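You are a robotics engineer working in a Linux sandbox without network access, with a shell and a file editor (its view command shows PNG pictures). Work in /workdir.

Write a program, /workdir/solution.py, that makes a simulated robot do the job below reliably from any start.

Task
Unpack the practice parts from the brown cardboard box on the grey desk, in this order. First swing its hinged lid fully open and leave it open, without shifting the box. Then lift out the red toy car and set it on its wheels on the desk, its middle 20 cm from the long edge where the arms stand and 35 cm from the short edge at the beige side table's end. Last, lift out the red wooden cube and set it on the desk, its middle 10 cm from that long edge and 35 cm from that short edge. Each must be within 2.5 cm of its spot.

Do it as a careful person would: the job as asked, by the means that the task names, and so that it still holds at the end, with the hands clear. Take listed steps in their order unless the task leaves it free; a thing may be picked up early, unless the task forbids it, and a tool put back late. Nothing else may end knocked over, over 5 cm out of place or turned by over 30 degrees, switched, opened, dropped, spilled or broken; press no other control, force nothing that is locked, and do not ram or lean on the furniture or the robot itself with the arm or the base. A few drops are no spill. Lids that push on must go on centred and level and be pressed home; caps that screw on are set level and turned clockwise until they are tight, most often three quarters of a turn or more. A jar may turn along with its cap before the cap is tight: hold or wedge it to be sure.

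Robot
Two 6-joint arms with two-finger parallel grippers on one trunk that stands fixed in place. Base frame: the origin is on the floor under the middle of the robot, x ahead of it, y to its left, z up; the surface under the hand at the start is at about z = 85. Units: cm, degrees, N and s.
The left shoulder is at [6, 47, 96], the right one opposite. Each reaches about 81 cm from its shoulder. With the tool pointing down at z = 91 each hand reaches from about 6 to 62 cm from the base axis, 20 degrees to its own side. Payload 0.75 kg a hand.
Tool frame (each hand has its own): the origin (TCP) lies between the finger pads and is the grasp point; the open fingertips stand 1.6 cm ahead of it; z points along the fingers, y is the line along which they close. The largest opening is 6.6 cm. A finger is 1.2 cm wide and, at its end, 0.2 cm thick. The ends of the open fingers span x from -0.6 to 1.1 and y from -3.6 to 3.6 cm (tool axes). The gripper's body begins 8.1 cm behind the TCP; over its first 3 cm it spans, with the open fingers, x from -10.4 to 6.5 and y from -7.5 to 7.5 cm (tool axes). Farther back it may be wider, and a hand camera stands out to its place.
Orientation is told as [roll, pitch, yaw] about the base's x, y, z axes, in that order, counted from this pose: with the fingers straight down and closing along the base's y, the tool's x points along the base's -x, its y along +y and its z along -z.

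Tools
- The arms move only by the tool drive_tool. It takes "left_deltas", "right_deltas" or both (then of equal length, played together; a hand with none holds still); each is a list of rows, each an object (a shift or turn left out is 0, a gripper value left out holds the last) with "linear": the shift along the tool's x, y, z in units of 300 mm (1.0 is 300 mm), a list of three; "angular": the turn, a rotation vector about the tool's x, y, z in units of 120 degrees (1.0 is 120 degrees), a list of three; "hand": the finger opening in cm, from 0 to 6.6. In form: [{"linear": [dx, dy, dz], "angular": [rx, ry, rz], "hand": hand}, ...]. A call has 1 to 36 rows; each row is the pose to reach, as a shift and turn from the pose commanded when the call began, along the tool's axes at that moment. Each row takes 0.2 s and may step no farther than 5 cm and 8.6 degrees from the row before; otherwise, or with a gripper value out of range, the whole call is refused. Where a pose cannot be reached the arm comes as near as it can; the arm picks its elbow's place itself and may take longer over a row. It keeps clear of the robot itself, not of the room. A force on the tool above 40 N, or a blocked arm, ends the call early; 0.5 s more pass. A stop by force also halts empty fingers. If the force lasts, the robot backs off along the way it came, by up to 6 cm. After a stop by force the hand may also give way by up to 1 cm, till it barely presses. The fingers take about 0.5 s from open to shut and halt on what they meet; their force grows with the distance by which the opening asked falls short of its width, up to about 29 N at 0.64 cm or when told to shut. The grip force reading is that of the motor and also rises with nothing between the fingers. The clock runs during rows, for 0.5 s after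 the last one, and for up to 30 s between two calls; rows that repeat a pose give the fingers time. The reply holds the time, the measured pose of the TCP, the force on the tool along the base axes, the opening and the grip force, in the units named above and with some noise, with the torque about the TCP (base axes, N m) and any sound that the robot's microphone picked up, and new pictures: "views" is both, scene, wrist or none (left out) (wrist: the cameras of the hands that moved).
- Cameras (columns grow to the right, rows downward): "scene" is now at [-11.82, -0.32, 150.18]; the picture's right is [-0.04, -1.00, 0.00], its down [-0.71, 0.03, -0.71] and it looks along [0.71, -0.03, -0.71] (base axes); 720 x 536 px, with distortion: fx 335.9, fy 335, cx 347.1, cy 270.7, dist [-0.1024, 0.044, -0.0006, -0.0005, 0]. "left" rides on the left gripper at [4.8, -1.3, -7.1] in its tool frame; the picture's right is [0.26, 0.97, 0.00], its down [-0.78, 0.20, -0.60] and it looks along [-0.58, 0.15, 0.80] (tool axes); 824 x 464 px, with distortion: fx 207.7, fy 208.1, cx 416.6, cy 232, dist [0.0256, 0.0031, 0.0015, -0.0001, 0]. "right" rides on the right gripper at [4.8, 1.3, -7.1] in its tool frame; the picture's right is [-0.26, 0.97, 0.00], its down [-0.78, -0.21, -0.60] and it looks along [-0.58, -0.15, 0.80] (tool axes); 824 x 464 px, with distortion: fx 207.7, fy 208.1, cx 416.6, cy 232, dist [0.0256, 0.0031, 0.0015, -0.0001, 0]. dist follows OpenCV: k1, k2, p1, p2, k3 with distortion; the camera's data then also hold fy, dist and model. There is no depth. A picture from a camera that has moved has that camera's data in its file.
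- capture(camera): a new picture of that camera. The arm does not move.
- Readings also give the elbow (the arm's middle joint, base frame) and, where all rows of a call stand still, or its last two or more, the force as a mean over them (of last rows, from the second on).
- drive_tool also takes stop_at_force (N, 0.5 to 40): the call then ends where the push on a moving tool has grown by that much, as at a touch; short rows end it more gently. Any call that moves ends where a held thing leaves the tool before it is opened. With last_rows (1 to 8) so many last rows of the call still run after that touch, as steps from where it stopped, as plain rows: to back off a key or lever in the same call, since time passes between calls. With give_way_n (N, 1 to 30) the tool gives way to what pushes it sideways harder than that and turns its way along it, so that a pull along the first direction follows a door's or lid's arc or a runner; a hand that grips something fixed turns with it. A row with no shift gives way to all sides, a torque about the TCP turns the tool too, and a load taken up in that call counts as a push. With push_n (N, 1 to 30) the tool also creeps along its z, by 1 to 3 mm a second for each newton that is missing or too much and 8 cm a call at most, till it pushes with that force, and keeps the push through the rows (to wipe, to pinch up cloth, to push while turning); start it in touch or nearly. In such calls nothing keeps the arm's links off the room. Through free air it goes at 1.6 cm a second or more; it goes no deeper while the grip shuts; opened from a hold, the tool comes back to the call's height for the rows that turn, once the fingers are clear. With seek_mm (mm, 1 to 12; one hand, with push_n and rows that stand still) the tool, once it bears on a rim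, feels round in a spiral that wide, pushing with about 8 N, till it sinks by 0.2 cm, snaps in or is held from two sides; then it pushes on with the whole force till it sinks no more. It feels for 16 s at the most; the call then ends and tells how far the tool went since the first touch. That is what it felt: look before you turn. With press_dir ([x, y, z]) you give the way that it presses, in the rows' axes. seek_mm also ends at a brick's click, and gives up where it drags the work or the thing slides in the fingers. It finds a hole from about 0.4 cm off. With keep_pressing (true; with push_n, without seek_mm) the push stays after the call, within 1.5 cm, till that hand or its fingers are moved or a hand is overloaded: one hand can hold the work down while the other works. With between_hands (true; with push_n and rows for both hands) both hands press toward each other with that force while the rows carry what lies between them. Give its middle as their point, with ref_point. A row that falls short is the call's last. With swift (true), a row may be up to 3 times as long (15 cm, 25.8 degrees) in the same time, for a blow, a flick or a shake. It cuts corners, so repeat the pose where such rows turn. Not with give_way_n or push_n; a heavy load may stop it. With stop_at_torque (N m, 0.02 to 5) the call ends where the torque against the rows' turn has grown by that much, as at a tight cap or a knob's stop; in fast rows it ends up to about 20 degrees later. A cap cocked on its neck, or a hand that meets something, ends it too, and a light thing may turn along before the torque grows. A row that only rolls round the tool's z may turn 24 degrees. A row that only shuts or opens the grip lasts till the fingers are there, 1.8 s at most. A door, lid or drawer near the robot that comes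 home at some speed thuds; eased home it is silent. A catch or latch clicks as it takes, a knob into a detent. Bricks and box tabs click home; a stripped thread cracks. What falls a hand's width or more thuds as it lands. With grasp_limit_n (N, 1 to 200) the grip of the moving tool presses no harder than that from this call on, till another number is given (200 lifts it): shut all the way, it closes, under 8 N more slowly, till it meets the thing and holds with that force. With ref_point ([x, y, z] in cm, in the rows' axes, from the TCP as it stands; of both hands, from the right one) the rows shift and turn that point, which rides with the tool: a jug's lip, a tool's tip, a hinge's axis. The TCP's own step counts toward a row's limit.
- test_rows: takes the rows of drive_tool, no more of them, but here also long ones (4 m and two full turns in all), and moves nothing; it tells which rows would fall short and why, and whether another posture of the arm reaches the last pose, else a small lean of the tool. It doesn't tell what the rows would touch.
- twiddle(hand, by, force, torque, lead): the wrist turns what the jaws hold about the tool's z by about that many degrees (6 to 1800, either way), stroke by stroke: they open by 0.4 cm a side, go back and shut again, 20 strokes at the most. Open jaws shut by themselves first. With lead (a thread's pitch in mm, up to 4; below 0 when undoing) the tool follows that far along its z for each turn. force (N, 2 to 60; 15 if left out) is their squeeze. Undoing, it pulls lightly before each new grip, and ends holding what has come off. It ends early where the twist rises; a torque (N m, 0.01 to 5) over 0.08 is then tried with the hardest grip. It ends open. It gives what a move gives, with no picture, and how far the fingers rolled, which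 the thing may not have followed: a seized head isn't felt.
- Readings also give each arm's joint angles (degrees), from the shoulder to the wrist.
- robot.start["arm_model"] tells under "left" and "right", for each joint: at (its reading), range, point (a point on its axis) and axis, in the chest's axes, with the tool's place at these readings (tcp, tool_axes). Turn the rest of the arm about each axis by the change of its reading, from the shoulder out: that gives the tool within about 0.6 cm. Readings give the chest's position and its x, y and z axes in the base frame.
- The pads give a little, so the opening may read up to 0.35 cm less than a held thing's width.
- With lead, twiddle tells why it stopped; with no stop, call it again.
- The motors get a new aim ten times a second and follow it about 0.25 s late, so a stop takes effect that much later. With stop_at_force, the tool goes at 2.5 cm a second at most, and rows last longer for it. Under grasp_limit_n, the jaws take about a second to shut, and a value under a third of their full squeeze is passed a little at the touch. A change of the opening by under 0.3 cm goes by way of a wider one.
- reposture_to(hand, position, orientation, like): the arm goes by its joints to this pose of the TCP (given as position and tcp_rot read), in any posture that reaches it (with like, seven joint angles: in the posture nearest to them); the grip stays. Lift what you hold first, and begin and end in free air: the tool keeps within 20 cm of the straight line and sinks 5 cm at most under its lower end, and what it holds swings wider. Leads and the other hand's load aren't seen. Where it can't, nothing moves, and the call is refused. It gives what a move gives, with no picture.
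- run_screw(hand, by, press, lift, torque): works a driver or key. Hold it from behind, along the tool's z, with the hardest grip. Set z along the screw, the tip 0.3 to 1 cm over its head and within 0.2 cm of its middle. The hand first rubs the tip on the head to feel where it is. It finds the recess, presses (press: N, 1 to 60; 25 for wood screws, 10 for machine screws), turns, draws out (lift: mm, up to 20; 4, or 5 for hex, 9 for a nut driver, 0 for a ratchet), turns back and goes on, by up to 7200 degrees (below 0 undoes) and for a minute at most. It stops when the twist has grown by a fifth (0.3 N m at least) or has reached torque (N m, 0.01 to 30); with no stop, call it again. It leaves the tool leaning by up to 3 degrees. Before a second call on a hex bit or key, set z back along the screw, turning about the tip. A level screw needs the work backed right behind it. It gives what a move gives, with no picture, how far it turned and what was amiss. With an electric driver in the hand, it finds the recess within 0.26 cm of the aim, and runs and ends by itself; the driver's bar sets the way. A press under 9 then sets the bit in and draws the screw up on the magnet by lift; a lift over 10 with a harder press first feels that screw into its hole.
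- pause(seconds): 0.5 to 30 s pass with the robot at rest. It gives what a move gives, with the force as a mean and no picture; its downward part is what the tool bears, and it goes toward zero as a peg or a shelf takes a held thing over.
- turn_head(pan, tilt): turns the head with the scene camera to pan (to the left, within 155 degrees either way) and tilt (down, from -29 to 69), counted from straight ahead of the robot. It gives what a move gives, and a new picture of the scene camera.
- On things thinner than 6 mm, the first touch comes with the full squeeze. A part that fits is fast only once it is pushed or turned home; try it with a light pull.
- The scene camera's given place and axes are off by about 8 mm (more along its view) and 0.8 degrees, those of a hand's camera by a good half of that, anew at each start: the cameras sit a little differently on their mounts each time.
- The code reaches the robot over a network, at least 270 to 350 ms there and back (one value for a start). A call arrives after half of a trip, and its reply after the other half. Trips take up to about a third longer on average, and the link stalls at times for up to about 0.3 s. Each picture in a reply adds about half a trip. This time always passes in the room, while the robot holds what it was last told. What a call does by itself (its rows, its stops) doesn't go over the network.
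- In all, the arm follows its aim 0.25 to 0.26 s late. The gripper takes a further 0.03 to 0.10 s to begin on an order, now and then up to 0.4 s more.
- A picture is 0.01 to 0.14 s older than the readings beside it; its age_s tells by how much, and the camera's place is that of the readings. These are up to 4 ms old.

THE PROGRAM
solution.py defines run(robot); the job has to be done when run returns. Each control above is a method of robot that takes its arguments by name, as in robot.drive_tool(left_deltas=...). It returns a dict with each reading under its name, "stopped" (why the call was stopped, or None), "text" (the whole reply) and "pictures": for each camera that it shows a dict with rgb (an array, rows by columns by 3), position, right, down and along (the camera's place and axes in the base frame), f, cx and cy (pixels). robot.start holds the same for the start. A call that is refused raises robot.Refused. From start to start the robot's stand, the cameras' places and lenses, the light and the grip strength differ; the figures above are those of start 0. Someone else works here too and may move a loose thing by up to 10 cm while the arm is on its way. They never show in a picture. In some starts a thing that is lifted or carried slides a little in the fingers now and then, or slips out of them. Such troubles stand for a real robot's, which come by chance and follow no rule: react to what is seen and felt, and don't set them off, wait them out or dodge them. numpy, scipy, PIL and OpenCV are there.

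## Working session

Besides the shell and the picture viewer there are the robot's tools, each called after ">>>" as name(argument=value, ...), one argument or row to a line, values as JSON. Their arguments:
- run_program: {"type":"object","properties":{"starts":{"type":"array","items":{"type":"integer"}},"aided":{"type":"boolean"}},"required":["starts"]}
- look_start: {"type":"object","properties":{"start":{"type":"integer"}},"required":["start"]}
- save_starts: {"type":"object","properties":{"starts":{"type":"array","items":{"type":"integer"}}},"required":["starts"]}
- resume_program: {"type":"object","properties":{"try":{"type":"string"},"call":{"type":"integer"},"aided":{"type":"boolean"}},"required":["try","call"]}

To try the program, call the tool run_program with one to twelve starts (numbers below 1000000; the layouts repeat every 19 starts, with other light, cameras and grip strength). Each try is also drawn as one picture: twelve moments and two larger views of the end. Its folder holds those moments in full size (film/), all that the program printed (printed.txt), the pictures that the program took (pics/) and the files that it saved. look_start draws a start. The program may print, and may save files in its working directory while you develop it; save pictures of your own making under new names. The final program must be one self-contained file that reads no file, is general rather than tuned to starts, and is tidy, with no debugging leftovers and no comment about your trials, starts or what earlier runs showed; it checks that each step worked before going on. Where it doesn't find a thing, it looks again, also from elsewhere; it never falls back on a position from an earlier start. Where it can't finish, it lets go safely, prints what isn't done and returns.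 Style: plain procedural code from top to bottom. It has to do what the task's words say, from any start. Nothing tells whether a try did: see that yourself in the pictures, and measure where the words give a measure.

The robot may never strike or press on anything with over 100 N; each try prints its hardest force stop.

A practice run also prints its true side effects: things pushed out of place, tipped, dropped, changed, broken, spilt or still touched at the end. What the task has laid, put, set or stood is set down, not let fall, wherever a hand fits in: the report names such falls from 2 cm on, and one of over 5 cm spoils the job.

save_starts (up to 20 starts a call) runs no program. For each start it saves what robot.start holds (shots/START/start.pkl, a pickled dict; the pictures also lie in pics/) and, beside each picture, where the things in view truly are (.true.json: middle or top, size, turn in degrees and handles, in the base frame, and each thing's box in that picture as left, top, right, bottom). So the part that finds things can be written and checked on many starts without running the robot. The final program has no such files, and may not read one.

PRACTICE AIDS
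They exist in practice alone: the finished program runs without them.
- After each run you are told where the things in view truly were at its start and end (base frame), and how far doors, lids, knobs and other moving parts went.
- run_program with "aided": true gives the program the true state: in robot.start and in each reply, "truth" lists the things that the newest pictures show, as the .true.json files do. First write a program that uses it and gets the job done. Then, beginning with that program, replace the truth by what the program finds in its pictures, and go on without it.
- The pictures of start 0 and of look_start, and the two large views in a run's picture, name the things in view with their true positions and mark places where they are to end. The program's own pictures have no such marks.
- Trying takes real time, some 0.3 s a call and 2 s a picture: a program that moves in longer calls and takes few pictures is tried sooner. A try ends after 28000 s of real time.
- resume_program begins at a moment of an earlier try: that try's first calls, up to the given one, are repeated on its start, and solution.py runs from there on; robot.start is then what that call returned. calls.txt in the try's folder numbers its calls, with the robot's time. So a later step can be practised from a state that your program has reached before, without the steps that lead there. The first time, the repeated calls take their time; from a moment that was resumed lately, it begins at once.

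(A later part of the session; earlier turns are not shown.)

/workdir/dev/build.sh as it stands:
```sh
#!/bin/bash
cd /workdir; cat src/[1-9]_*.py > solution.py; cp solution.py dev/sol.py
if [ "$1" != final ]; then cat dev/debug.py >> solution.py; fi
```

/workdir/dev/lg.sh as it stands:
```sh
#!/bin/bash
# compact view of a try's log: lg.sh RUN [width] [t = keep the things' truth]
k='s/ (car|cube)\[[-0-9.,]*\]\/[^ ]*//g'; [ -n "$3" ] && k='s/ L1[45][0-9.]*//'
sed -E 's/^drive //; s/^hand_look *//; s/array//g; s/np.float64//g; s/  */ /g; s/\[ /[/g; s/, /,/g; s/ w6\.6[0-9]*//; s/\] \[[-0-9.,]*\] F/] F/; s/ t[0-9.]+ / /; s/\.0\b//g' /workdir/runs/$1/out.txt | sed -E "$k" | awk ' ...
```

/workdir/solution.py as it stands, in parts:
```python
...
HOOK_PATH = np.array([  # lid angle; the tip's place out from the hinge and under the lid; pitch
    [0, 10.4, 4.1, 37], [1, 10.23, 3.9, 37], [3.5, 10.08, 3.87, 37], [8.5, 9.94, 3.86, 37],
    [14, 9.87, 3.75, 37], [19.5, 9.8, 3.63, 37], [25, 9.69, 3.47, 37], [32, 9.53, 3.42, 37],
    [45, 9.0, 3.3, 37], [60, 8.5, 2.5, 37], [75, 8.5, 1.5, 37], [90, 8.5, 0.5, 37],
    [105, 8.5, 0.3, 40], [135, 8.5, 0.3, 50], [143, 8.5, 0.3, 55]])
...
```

View /workdir/runs/046_start19818/film.png

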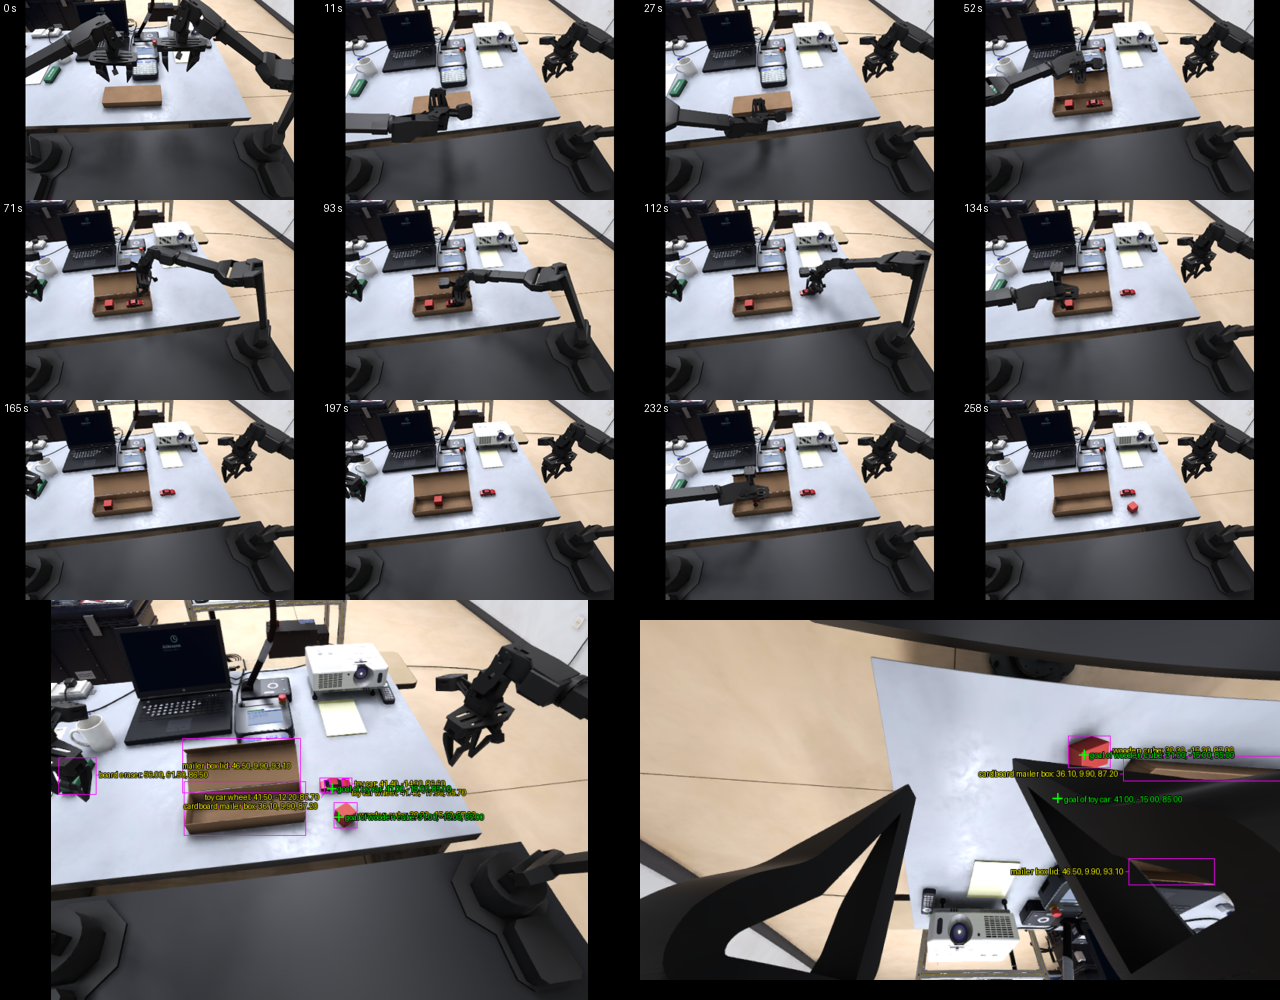

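View /workdir/runs/046_start25323/film.png

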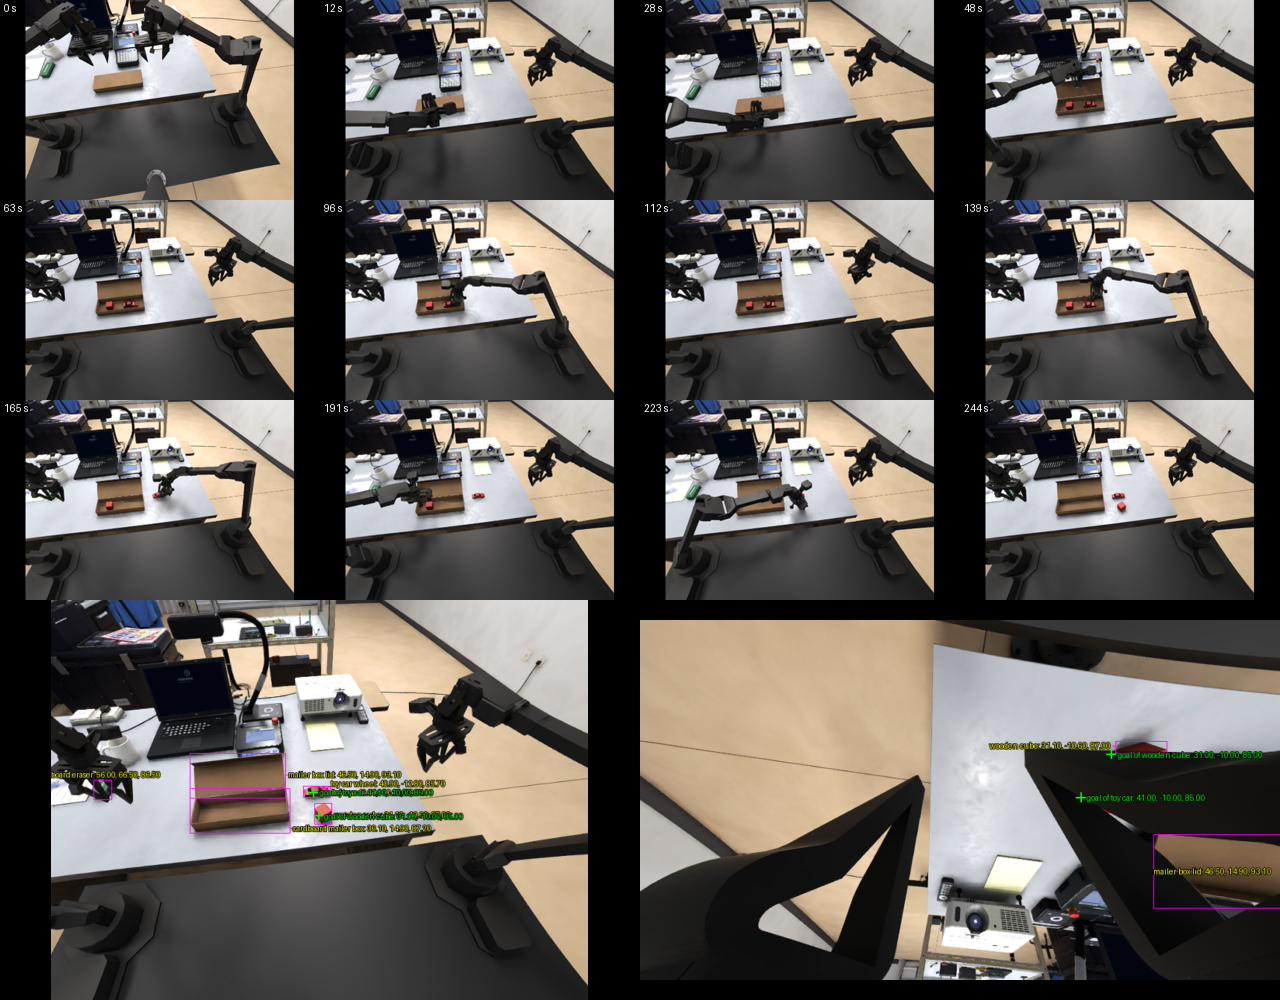

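```bash
cd /workdir; cat dev/shifts.py; echo ----; cat dev/boxshift.py; echo ----; ls runs | grep -E "^04[1-4]"; cat dev/dr.sh; cat dev/ll.sh
```

```text
import sys,pickle,re,numpy as np
def tr(r,n):
    for t in r.get('truth') or []:
        if t['name']==n: return t
for run in sys.argv[1:]:
    txt=open(run+'/out.txt').read().split('\n'); o=[]; last=None; tip=None
    for i,l in enumerate(txt):
        m=re.match(r'drive #(\d+).* L(\S+).* B\[(\S+), (\S+)\]',l)
        if not m: continue
        b=np.array([float(m.group(3)),float(m.group(4))])
        if last is not None and np.any(b!=last): o.append(f"#{m.group(1)}@{float(m.group(2)):.0f}:{b[0]-last[0]:+.1f},{b[1]-last[1]:+.1f}".replace('0.','.').replace(',+.0',''))
        last=b
        if float(m.group(2))<1 and txt[i+1].startswith('hand_look'): tip=re.findall(r'tip\[([^]]*)\]',txt[i+1])[0].split()
    print(run[-7:],tip,*o)
----
import re,sys
for run in sys.argv[1:]:
    o=[];x0=None;last=None
    for l in open(f'/workdir/runs/{run}/out.txt'):
        if l.startswith('drive'):
            k=re.search(r'#(\d+)',l).group(1); b=re.search(r'B\[(.*?), (.*?)\]/(\S+)',l); L=re.search(r' L(\S+)',l)
            if b:
                x,y=float(b.group(1)),float(b.group(2))
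                if x0 is None: x0=last=(x,y)
                if (x,y)!=last: o.append(f"#{k}@{float(L.group(1)) if L else -1:.0f}:{x-x0[0]:.1f},{y-x0[1]:.1f}"); last=(x,y)
    print(run[4:],' '.join(o))
----
041_start11
041_start17
041_start3
041_start4
041_start5
041_start9
042_start0
042_start23
042_start6
042_start7
042_start8
042_start9
043_start1
043_start12
043_start13
043_start14
043_start2
043_start3
044_start1
044_start10
044_start15
044_start16
044_start2
044_start6
#!/bin/bash
# dr.sh RUN from to [what to keep: car|cube]
awk -v a=$2 -v b=$3 '/^drive/{k=substr($2,2)+0; if(k>=a&&k<=b)print}' /workdir/runs/$1/out.txt | sed -E 's/^drive //; s/ t[0-9.]+ / /; s/ L1[45][0-9.]+//; s/, /,/g; s/\.0\b//g' | sed -E "s/ ${4:-none}\[[^ ]*//" | cut -c1-170
#!/bin/bash
# lid log: ll.sh RUN from to
/workdir/dev/lg.sh $1 400 | sed -E 's/ F\[[^]]*\]//; s/ w6\.5[0-9]//; s/ l n[0-9]+//; s/\/-90//' | sed -n "$2,$3p" | cut -c1-${4:-175}
```

```bash
cd /workdir && python3 dev/boxshift.py $(ls runs | grep -E "^04[1-4]"); echo; head -c 5000 runs/043_start1/out.txt; cat dev/debug.py
```

```text
start11 #10@7:0.3,0.0 #11@13:0.4,0.0 #14@31:0.5,0.0 #15@46:0.6,0.0 #16@126:0.5,0.0 #18@150:0.7,0.0 #19@150:0.6,0.0 #28@150:0.5,0.0
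start17 #10@7:0.3,0.0 #11@13:0.4,0.0 #12@19:0.5,-0.1 #14@31:0.5,0.0 #15@46:0.7,0.0 #18@150:0.9,0.0 #19@150:0.6,0.0
start3 #10@6:0.3,-0.1 #12@19:0.4,-0.1 #15@52:0.5,-0.2 #18@150:0.7,-0.2 #19@150:0.5,-0.2 #28@150:0.4,-0.1
start4 #8@-0:0.1,0.0 #9@-0:0.2,0.0 #10@5:0.5,-0.1 #11@13:0.6,-0.1 #14@32:0.7,-0.1 #15@53:0.7,-0.2 #17@150:0.8,-0.2 #18@150:0.9,-0.2 #19@150:0.7,-0.2 #28@150:0.8,-0.2 #29@150:0.7,-0.2
start5 #9@-0:0.1,0.0 #10@7:0.4,-0.1 #11@13:0.5,-0.1 #14@32:0.6,-0.1 #15@46:0.7,-0.1 #16@126:0.6,-0.1 #18@150:0.8,-0.1 #19@150:0.7,-0.1
start9 #10@6:0.3,-0.1 #11@13:0.4,-0.1 #13@23:0.5,-0.1 #15@52:0.6,-0.2 #18@150:0.8,-0.2 #19@150:0.6,-0.2
start0 #10@5:0.3,0.0 #11@14:0.4,0.0 #12@19:0.4,-0.1 #14@33:0.5,0.0 #15@48:0.6,0.0 #16@127:0.3,0.2 #17@127:0.3,0.1 #29@150:0.4,0.2 #30@150:0.3,0.2 #39@150:0.4,0.2 #40@150:0.3,0.2
start23 #10@5:0.3,-0.1 #11@14:0.5,-0.1 #14@33:0.6,-0.1 #18@150:0.8,-0.1 #19@150:0.6,-0.1
start6 #9@-0:0.1,0.0 #10@5:0.3,-0.1 #11@12:0.5,-0.1 #12@20:0.6,-0.1 #15@54:0.7,-0.2 #18@150:0.8,-0.2 #19@150:0.7,-0.2
start7 #10@4:0.2,-0.1 #11@14:0.4,-0.2 #14@31:0.5,-0.2 #15@53:0.6,-0.2 #18@150:0.7,-0.2 #19@150:0.6,-0.2 #28@150:0.7,-0.2 #29@150:0.6,-0.2
start8 #10@8:0.3,-0.1 #11@16:0.4,-0.1 #14@32:0.5,-0.1 #15@48:0.6,-0.2 #18@150:0.7,-0.2 #19@150:0.6,-0.2
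start9 #10@6:0.3,-0.1 #11@13:0.4,-0.1 #13@23:0.5,-0.1 #15@52:0.6,-0.2 #18@150:0.7,-0.2 #19@150:0.5,-0.2 #28@150:0.6,-0.2
start1 #10@4:0.3,-0.1 #11@14:0.4,-0.1 #14@32:0.5,-0.1 #18@150:0.8,-0.1 #19@150:0.5,-0.2 #29@150:0.4,-0.1 #52@150:0.1,0.0 #53@143:-1.9,0.0
start12 #9@-0:0.1,0.0 #10@5:0.3,0.0 #11@14:0.5,-0.1 #15@51:0.6,-0.1 #18@150:0.7,-0.1 #19@150:0.6,-0.1 #32@149:0.3,-0.5
start13 #10@8:0.4,-0.1 #14@33:0.5,-0.1 #15@49:0.6,-0.1 #18@150:0.7,-0.1 #19@150:0.6,-0.1 #30@150:0.7,-0.1 #38@150:0.6,-0.1 #42@149:0.7,0.0 #50@150:0.7,-0.1 #51@150:0.9,-0.1 #52@150:0.5,-0.1 #78@150:0.2,-0.1
start14 #10@7:0.4,-0.1 #12@19:0.5,-0.1 #14@32:0.6,-0.1 #15@51:0.6,-0.2 #18@150:0.8,-0.2 #19@150:0.7,-0.2
start2 #10@6:0.2,-0.1 #11@13:0.3,-0.1 #12@18:0.4,-0.1 #14@31:0.5,-0.1 #15@48:0.8,-0.2 #18@150:1.0,-0.2 #19@150:0.8,-0.2 #28@150:0.9,-0.2 #29@150:0.8,-0.2 #32@149:2.2,-67.3
start3 #10@7:0.3,-0.1 #13@24:0.4,-0.1 #14@31:0.5,-0.1 #15@48:0.6,-0.1 #16@127:0.6,-0.2 #18@150:0.8,-0.2 #19@150:0.5,-0.2 #41@150:-4.5,-2.2
start1 #10@7:0.4,0.0 #11@14:0.5,-0.1 #14@32:0.6,-0.1 #15@51:0.7,-0.1 #18@150:0.9,-0.1 #19@150:0.6,-0.1 #30@150:0.9,-0.1 #31@146:0.6,-0.1
start10 #10@6:0.3,-0.1 #12@20:0.4,-0.1 #14@32:0.5,-0.1 #15@52:0.6,-0.2 #18@150:0.7,-0.2 #19@150:0.6,-0.2 #28@150:0.7,-0.2 #29@150:0.6,-0.2 #69@150:-0.3,-0.3
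start15 #10@6:0.1,0.0 #11@13:0.4,-0.1 #15@49:0.6,-0.1 #18@150:0.7,-0.1 #19@150:0.6,-0.1 #28@150:0.7,-0.1 #43@150:0.7,0.9 #44@150:0.7,1.3 #53@150:0.7,1.4 #82@150:0.3,1.5
start16 #9@-0:0.1,0.0 #10@8:0.6,-0.1 #13@25:0.7,-0.1 #15@49:0.8,-0.1 #16@129:0.8,-0.2 #18@150:1.0,-0.2 #19@150:0.9,-0.2 #28@150:0.8,-0.2 #38@150:0.7,-0.1
start2 #10@4:0.2,-0.1 #11@12:0.4,-0.1 #14@30:0.5,-0.1 #15@47:0.7,-0.2 #18@150:0.9,-0.2 #19@150:0.7,-0.2 #28@150:0.8,-0.2
start6 #9@-0:0.1,0.0 #10@6:0.4,0.0 #11@12:0.5,0.0 #12@19:0.6,-0.1 #13@25:0.7,-0.1 #15@53:0.8,-0.1 #18@150:0.9,-0.1 #19@150:0.8,-0.1 #28@150:0.7,-0.1

find_box_and_spots [35.73  9.76 85.03 -0.05  0.  ] {'car': array([ 41.16, -15.09,  85.03]), 'cube': array([ 31.16, -15.13,  85.03])}
drive #0 t5.1 r n10 [28.15, -37.8, 107.81] [0.7, 0.6, 22.0] F[10.2, 5.3, 7.2] w6.6 L-0.0 B[35.5, 10.0]/-90.0
drive #1 t6.1 r n1 [28.11, -37.87, 107.8] [0.7, 0.6, 21.9] F[10.8, 6.2, 6.2] w6.6 L-0.0 B[35.5, 10.0]/-90.0
track_box [35.73  9.73 85.03  0.07  0.  ]
find_things 
drive #2 t12.2 l n19 [25.67, 9.32, 101.32] [53.2, -0.8, -89.6] F[0.6, -3.9, 5.1] w6.6 L-0.0 B[35.5, 10.0]/-90.0
hand_look    box[35.41 10.45 83.55  1.91  0.  ] tw[ 1.88 -2.34 -2.13] sh1.00 tip[-5.02 -0.35 14.11]
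drive #3 t14.7 l n5 [26.96, 9.76, 93.55] [50.9, -1.7, -86.2] F[-0.4, -3.7, 4.9] w6.6 L-0.0 B[35.5, 10.0]/-90.0
hand_look    box[35.5  11.54 84.17  1.68  0.  ] tw[ 3.08 -3.24 -2.27] sh1.00 tip[-3.95 -1.09  5.73]
drive #4 t17.4 l n5 [28.56, 10.87, 90.42] [49.5, -2.7, -86.0] F[-0.4, -3.7, 6.3] w6.6 L-0.0 B[35.5, 10.0]/-90.0
hand_look    box[35.45 11.94 84.29  1.66  0.  ] tw[ 3.19 -3.28 -2.36] sh1.00 tip[-2.36 -0.5   2.48]
drive #5 t19.9 l n4 [29.77, 10.94, 89.09] [49.7, -2.8, -85.9] F[-0.7, -1.9, 5.0] w6.6 L-0.0 B[35.5, 10.0]/-90.0
hand_look    box[35.47 12.06 84.26  1.74  0.  ] tw[ 3.23 -2.88 -2.48] sh0.96 tip[-1.2  -0.58  1.18]
drive #6 t22.3 l n4 [30.43, 11.17, 88.64] [49.6, -2.6, -85.8] F[-2.1, 3.3, 3.3] w6.6 L-0.0 B[35.5, 10.0]/-90.0
hand_look    box[35.44 11.87 84.28  1.9   0.  ] tw[ 3.08 -3.02 -2.6 ] sh1.00 tip[-0.49 -0.16  0.72]
drive #7 t24.6 l n3 [30.9, 10.98, 88.64] [49.7, -3.3, -86.3] F[-0.9, -2.8, 4.8] w6.6 L-0.0 B[35.5, 10.0]/-90.0
hand_look    box[35.47 12.01 84.3   1.89  0.  ] tw[ 3.11 -3.03 -2.61] sh0.98 tip[-0.05 -0.54  0.69]
drive #8 t26.4 l n1 [30.99, 11.08, 88.59] [49.7, -3.2, -86.3] F[-1.5, 0.4, 3.4] w6.6 L-0.0 B[35.5, 10.0]/-90.0
drive #9 t27.7 l n2 [30.96, 11.28, 88.48] [49.2, -2.0, -86.6] F[-1.8, 6.7, -4.1] w6.6 L-0.0 B[35.5, 10.0]/-90.0
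drive #10 t29.5 l n4 [31.1, 11.12, 89.53] [49.5, -2.4, -86.0] F[0.3, 1.8, -10.5] w6.6 L4.3 B[35.8, 9.9]/-90.0
drive #11 t31.1 l n4 [30.93, 10.92, 91.45] [49.5, -3.5, -86.0] F[1.4, -1.2, -8.4] w6.6 L14.5 B[35.9, 9.9]/-90.0
drive #12 t32.6 l n3 [30.86, 10.96, 92.32] [49.9, -3.2, -86.5] F[0.9, 0.7, -9.2] w6.6 L18.9 B[35.9, 9.9]/-90.0
drive #13 t34.1 l n3 [30.92, 10.87, 93.53] [49.8, -3.2, -86.8] F[-1.4, 1.9, -9.8] w6.6 L25.0 B[35.9, 9.9]/-90.0
drive #14 t35.7 l n4 [31.45, 11.01, 94.81] [49.6, -3.4, -86.3] F[-2.3, 1.9, -9.3] w6.6 L32.5  car[36.0, 3.8, 87.0]/-90.0/0 cube[35.9, 16.9, 87.4]/-90.0/0 B[36.0, 9.9]/-90.0
hand_look    box[36.22 10.2  83.83  1.97 33.39] tw[ 3.15 -3.99 -2.24] sh1.00 tip[-0.13  1.3   7.32]
hand_look    box[34.81 12.09 85.33  1.87 26.29] tw[ 2.7   0.97 -2.93] sh0.74 tip[ 0.89 -0.65  5.89]
hand_look    box[34.78 12.64 85.1   1.89 -0.96] tw[ 2.2   2.23 -3.57] sh0.79 tip[ 0.83 -1.21  6.14]
drive #15 t40.7 l n6 [33.74, 9.75, 97.95] [49.1, -4.6, -85.5] F[-5.5, 14.1, -2.7] w6.6 L52.7  car[36.0, 3.8, 87.0]/-90.0/0 cube[36.0, 16.8, 87.4]/-90.0/0 B[36.0, 9.9]/-90.0
hand_look    box[36.29  9.97 83.77  1.93 53.39] tw[ 3.45 -4.25 -1.75] sh1.00 tip[ 2.04  0.12 10.52]
hand_look    box[36.15 10.   83.88  1.89 32.74] tw[ 3.9  -3.73 -1.49] sh0.00 tip[ 2.14  0.1  10.42]
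drive #16 t46.9 l n21 [47.98, 10.14, 98.65] [37.2, -3.5, -86.1] F[-12.6, 15.6, -4.6] w6.6 L132.2  car[36.0, 3.8, 87.0]/-90.0/0 B[36.0, 9.9]/-90.0
hand_look    box[ 36.5    9.57  83.89   1.74 131.76] tw[ 5.4  -4.23 -0.92] sh1.00 tip[15.34  0.64 11.32]
hand_look    box[ 36.55   9.7   83.96   1.88 128.91] tw[ 4.35 -6.21 -1.8 ] sh0.99 tip[15.41  0.45 11.2 ]
drive #17 t50.5 l n5 [50.43, 9.58, 96.79] [30.5, -5.1, -87.0] F[-15.5, 16.1, -3.6] w6.6 L150.0  car[36.1, 3.8, 87.0]/-90.0/1 B[36.0, 9.9]/-90.0
drive #18 t51.9 l n3 [50.95, 9.67, 96.02] [30.4, -5.2, -86.8] F[-10.0, 8.8, 1.0] w6.6 L150.0  car[36.3, 3.8, 87.5]/-90.0/6 B[36.3, 9.9]/-90.0
drive #19 t54.0 l n6 [48.61, 9.57, 97.36] [33.9, -4.1, -87.0] F[14.5, -17.1, 1.2] w6.6 L150.0  car[36.0, 3.8, 87.0]/-90.0/0 B[36.0, 9.8]/-90.0
hand_look    box[ 36.57   9.17  83.85   1.74 148.51] tw[ 5.03 -3.82 -1.65] sh0.91 tip[15.68  0.45 10.16]
drive #20 t59.5 l n19 [28.1, 40.15, 108.47] [-1.1, -1.5, -18.5] F[9.8, -3.7, 6.0] w6.6 L150.0  car[36.0, 3.8, 87.0]/-90.0/0 B[36.0, 9.8]/-90.0
drive #21 t60.6 r n1 [27.94, -37.96, 107.87] [0.8, 0.2, 22.2] F[2.4, 0.6, 0.3] w6.6 L150.0  car[36.0, 3.8, 87.0]/-90.0/0 cube[35.9, 16.8, 87.4]/-90.0/0 B[36.0, 9.8]/-90.0
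track_box [ 36.35   9.67  85.03   0.53 150.  ]
find_things car[36.35  3.66 86.81] inbox[-0.06 -6.01  1.78] yaw-92 up1.0 cube[36.65 16.83 87.38] inbox[0.36 7.16 2.35] yaw-3 up1.0
plan_move {'cost': np.float64(2.18), 'hand': 'right', 'opening': np.float64(4.54), 'width': np.float64(2.84), 'grasp': (array([36.3,  3.6, 87.7]), array([ 0.01,  0.42, -0.91]), array([-1.  ,  0.03,  0.  ])), 'place': (array([ 41.2, -15.1,  87.3]), array([ 0.01,  0.42, -0.91]), array([-1.  ,  0.03, -0.  ])), 'release': np.float64(5.84), 'route': array([6.5 , 0.65])}
drive #22 t72.7 r n18 [36.3, 0.97, 97.75] [-0.4, -24.3, 88.2] 

# ---- development only
import pickle as _pk, time as _tm, traceback as _tb
np.set_printoptions(precision=2, suppress=True, linewidth=200)
_log = []; _out = []
def _say(*a):
    _out.append(' '.join(str(x) for x in a))
def _tr(r):
    o = []
    for t in r.get('truth') or []:
        n = t['name']
        if n == 'cardboard mailer box': o.append(f"B{t['centre'][:2]}/{t['yaw']}")
        if n == 'mailer box lid': o.append(f"L{t['now']}")
        if n in ('toy car', 'wooden cube'): o.append(f"{n[-4:]}{t['centre']}/{t['yaw']}/{t['tilt']}")
    return ' '.join(o)
def _wrap(name, show):
    f = globals().get(name)
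    if f is None: return
    def g(*a, **k):
        r = f(*a, **k)
        try: _say(name, show(r, *a, **k))
        except Exception as e: _say(name, 'ERR', e)
        return r
    globals()[name] = g
def _drv(r, job, hand, rows, **k):
    n = job['now']; _log.append({k2: v for k2, v in n.items() if k2 != 'text'})
    return f"#{len(_log)-1} t{n['t']} {hand[0]} n{len(rows)} {n[hand+'_position']} {n[hand+'_tcp_rot']} F{n[hand+'_ft_force']} w{n[hand+'_gripper_width']} {_tr(n)}"
_wrap('drive', _drv)
_wrap('hand_look', lambda r, job, hand, *a, **k: f"   box{r[1]} tw{r[2]} sh{r[3]:.2f}" + (f" tip{hook_tip(job, r[1], r[2]) + [5.2, 0, 0]}" if hand == 'left' else ''))
_wrap('find_box_and_spots', lambda r, job: f"{job['box']} {job['spots']}")
_wrap('track_box', lambda r, job, v: f"{job['box']}")
_wrap('find_things', lambda r, v, b, *a: ' '.join(f"{n}{p[0]} inbox{in_box_axes(b, p[0])} yaw{heading(p[1][:, 0]):.0f} up{p[1][2, 2]:.1f}" for n, p in r.items()))
_wrap('plan_move', lambda r, *a, **k: r and {k2: (np.round(v, 2) if k2 == 'route' or not isinstance(v, (str, tuple)) else (v if isinstance(v, str) else (v[0].round(1), v[1][:, 2].round(2), v[1][:, 1].round(2)))) for k2, v in r.items()})
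_run = run
def run(robot):
    t0 = _tm.process_time(); jobs = []
    cal = calibrate
    def spy(job):
        jobs.append(job); return cal(job)
    globals()['calibrate'] = spy
    try:
        _run(robot)
    except Exception:
        print(_tb.format_exc()[-700:])
    finally:
        globals()['calibrate'] = cal
        _say('cpu', _tm.process_time() - t0)
        open('out.txt', 'w').write('\n'.join(_out) + '\n')
        _pk.dump({'log': _log, 'job': {k: v for k, v in jobs[0].items() if k not in ('robot', 'now')}}, open('log.pkl', 'wb'))
        _log.clear(); _out.clear()
```

```bash
cd /workdir && grep -n -A6 "^HOOK_PATH" dev/1_head_v1.py dev/1_head_v2.py dev/solution_v1.py dev/src_v1b/1_head.py | cut -c1-170; cat dev/scenL.py; cat dev/scen.sh; ls -la dev/*lid* dev/1_head* | cut -c24-
```

```text
dev/1_head_v1.py:74:HOOK_PATH = np.array([  # lid angle; the tip's place out from the hinge and under the lid; pitch
dev/1_head_v1.py-75-    [0, 10.4, 4.1, 37], [1, 10.23, 3.9, 37], [3.5, 10.08, 3.87, 37], [8.5, 9.94, 3.86, 37],
dev/1_head_v1.py-76-    [14, 9.87, 3.75, 37], [19.5, 9.8, 3.63, 37], [25, 9.69, 3.47, 37], [32, 9.53, 3.42, 37],
dev/1_head_v1.py-77-    [45, 9.0, 3.3, 37], [60, 8.5, 2.5, 37], [75, 8.5, 1.5, 37], [90, 8.5, 0.5, 37],
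dev/1_head_v1.py-78-    [105, 8.5, 0.3, 40], [135, 8.5, 0.3, 50], [143, 8.5, 0.3, 55]])
dev/1_head_v1.py-79-FLAP_CLEAR = 32
dev/1_head_v1.py-80-
--
dev/solution_v1.py:74:HOOK_PATH = np.array([  # lid angle; the tip's place out from the hinge and under the lid; pitch
dev/solution_v1.py-75-    [0, 10.4, 4.1, 37], [1, 10.23, 3.9, 37], [3.5, 10.08, 3.87, 37], [8.5, 9.94, 3.86, 37],
dev/solution_v1.py-76-    [14, 9.87, 3.75, 37], [19.5, 9.8, 3.63, 37], [25, 9.69, 3.47, 37], [32, 9.53, 3.42, 37],
dev/solution_v1.py-77-    [45, 9.0, 3.3, 37], [60, 8.5, 2.5, 37], [75, 8.5, 1.5, 37], [90, 8.5, 0.5, 37],
dev/solution_v1.py-78-    [105, 8.5, 0.3, 40], [135, 8.5, 0.3, 50], [143, 8.5, 0.3, 55]])
dev/solution_v1.py-79-FLAP_CLEAR = 32
dev/solution_v1.py-80-
--
dev/src_v1b/1_head.py:74:HOOK_PATH = np.array([  # lid angle; the tip's place out from the hinge and under the lid; pitch
dev/src_v1b/1_head.py-75-    [0, 10.4, 4.1, 37], [1, 10.23, 3.9, 37], [3.5, 10.08, 3.87, 37], [8.5, 9.94, 3.86, 37],
dev/src_v1b/1_head.py-76-    [14, 9.87, 3.75, 37], [19.5, 9.8, 3.63, 37], [25, 9.69, 3.47, 37], [32, 9.53, 3.42, 37],
dev/src_v1b/1_head.py-77-    [45, 9.0, 3.3, 37], [60, 8.5, 2.5, 37], [75, 8.5, 1.5, 37], [90, 8.5, 0.5, 37],
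dev/src_v1b/1_head.py-78-    [105, 8.5, 0.3, 40], [135, 8.5, 0.3, 50], [143, 8.5, 0.3, 55]])
dev/src_v1b/1_head.py-79-FLAP_CLEAR = 32
dev/src_v1b/1_head.py-80-

# ---- scenario: the lid is left ajar at several angles
_stops = []
_rf, _sw = raise_the_flap, swing_the_lid
def raise_the_flap(job, box, twist, start, deeper):
    if _stops and _stops[0] < 32:
        stop = _stops.pop(0)
        offset = np.array([0, hook_tip(job, box, twist)[1], 0]); tool = tool_pose(job["now"], "left")[1]
        for angle in [a for a in HOOK_PATH[:, 0] if start < a <= stop]:
            move_tip(job, box, twist, tool, tip_for(angle) + offset, 0.5)
        raise Setback(f'forced {stop}')
    return _rf(job, box, twist, start, deeper)
def swing_the_lid(job, box, twist):
    if _stops:
        stop = _stops.pop(0)
        angles = np.arange(stop, box[4] + 3, -8)[::-1]
        move(job, "left", [hook_pose(box, twist, angle) for angle in angles], 1.0)
        raise Setback(f'forced {stop}')
    return _sw(job, box, twist)
_up = unpack
STEPS = ('lid',)
def unpack(job):
    k = int(job['now']['left_position'][0] * 100) % 2
    _stops[:] = [[14, 25, 56, 95, 120], [8.5, 40, 68, 85, 132]][k]
    _up(job)
#!/bin/bash
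cd /workdir; bash dev/build.sh; cat dev/truthpose.py dev/$1 >> solution.py
t 8078 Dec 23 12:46 dev/1_head_v1.py
t 7926 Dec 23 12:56 dev/1_head_v2.py
t 4927 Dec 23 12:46 dev/5_lid_v1.py
t 6167 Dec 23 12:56 dev/5_lid_v2.py
t  744 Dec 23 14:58 dev/lidlog.py
t 1066 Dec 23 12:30 dev/t_lid.py
```

```bash
cd /workdir && cat > dev/scenH.py <<'E'

# ---- scenario: lid only, with a shallower hook
HOOK_PATH[:9, 1] = [10.4, 10.27, 10.22, 10.17, 10.13, 10.08, 9.98, 9.83, 9.3]
STEPS = ('lid',)
E
bash dev/build.sh && cat dev/scenH.py >> solution.py && python3 -c "import solution; print(solution.HOOK_PATH[:10,:3])"
```

```text
[[ 0.   10.4   4.1 ]
 [ 1.   10.27  3.9 ]
 [ 3.5  10.22  3.87]
 [ 8.5  10.17  3.86]
 [14.   10.13  3.75]
 [19.5  10.08  3.63]
 [25.    9.98  3.47]
 [32.    9.83  3.42]
 [45.    9.3   3.3 ]
 [60.    8.5   2.5 ]]
```

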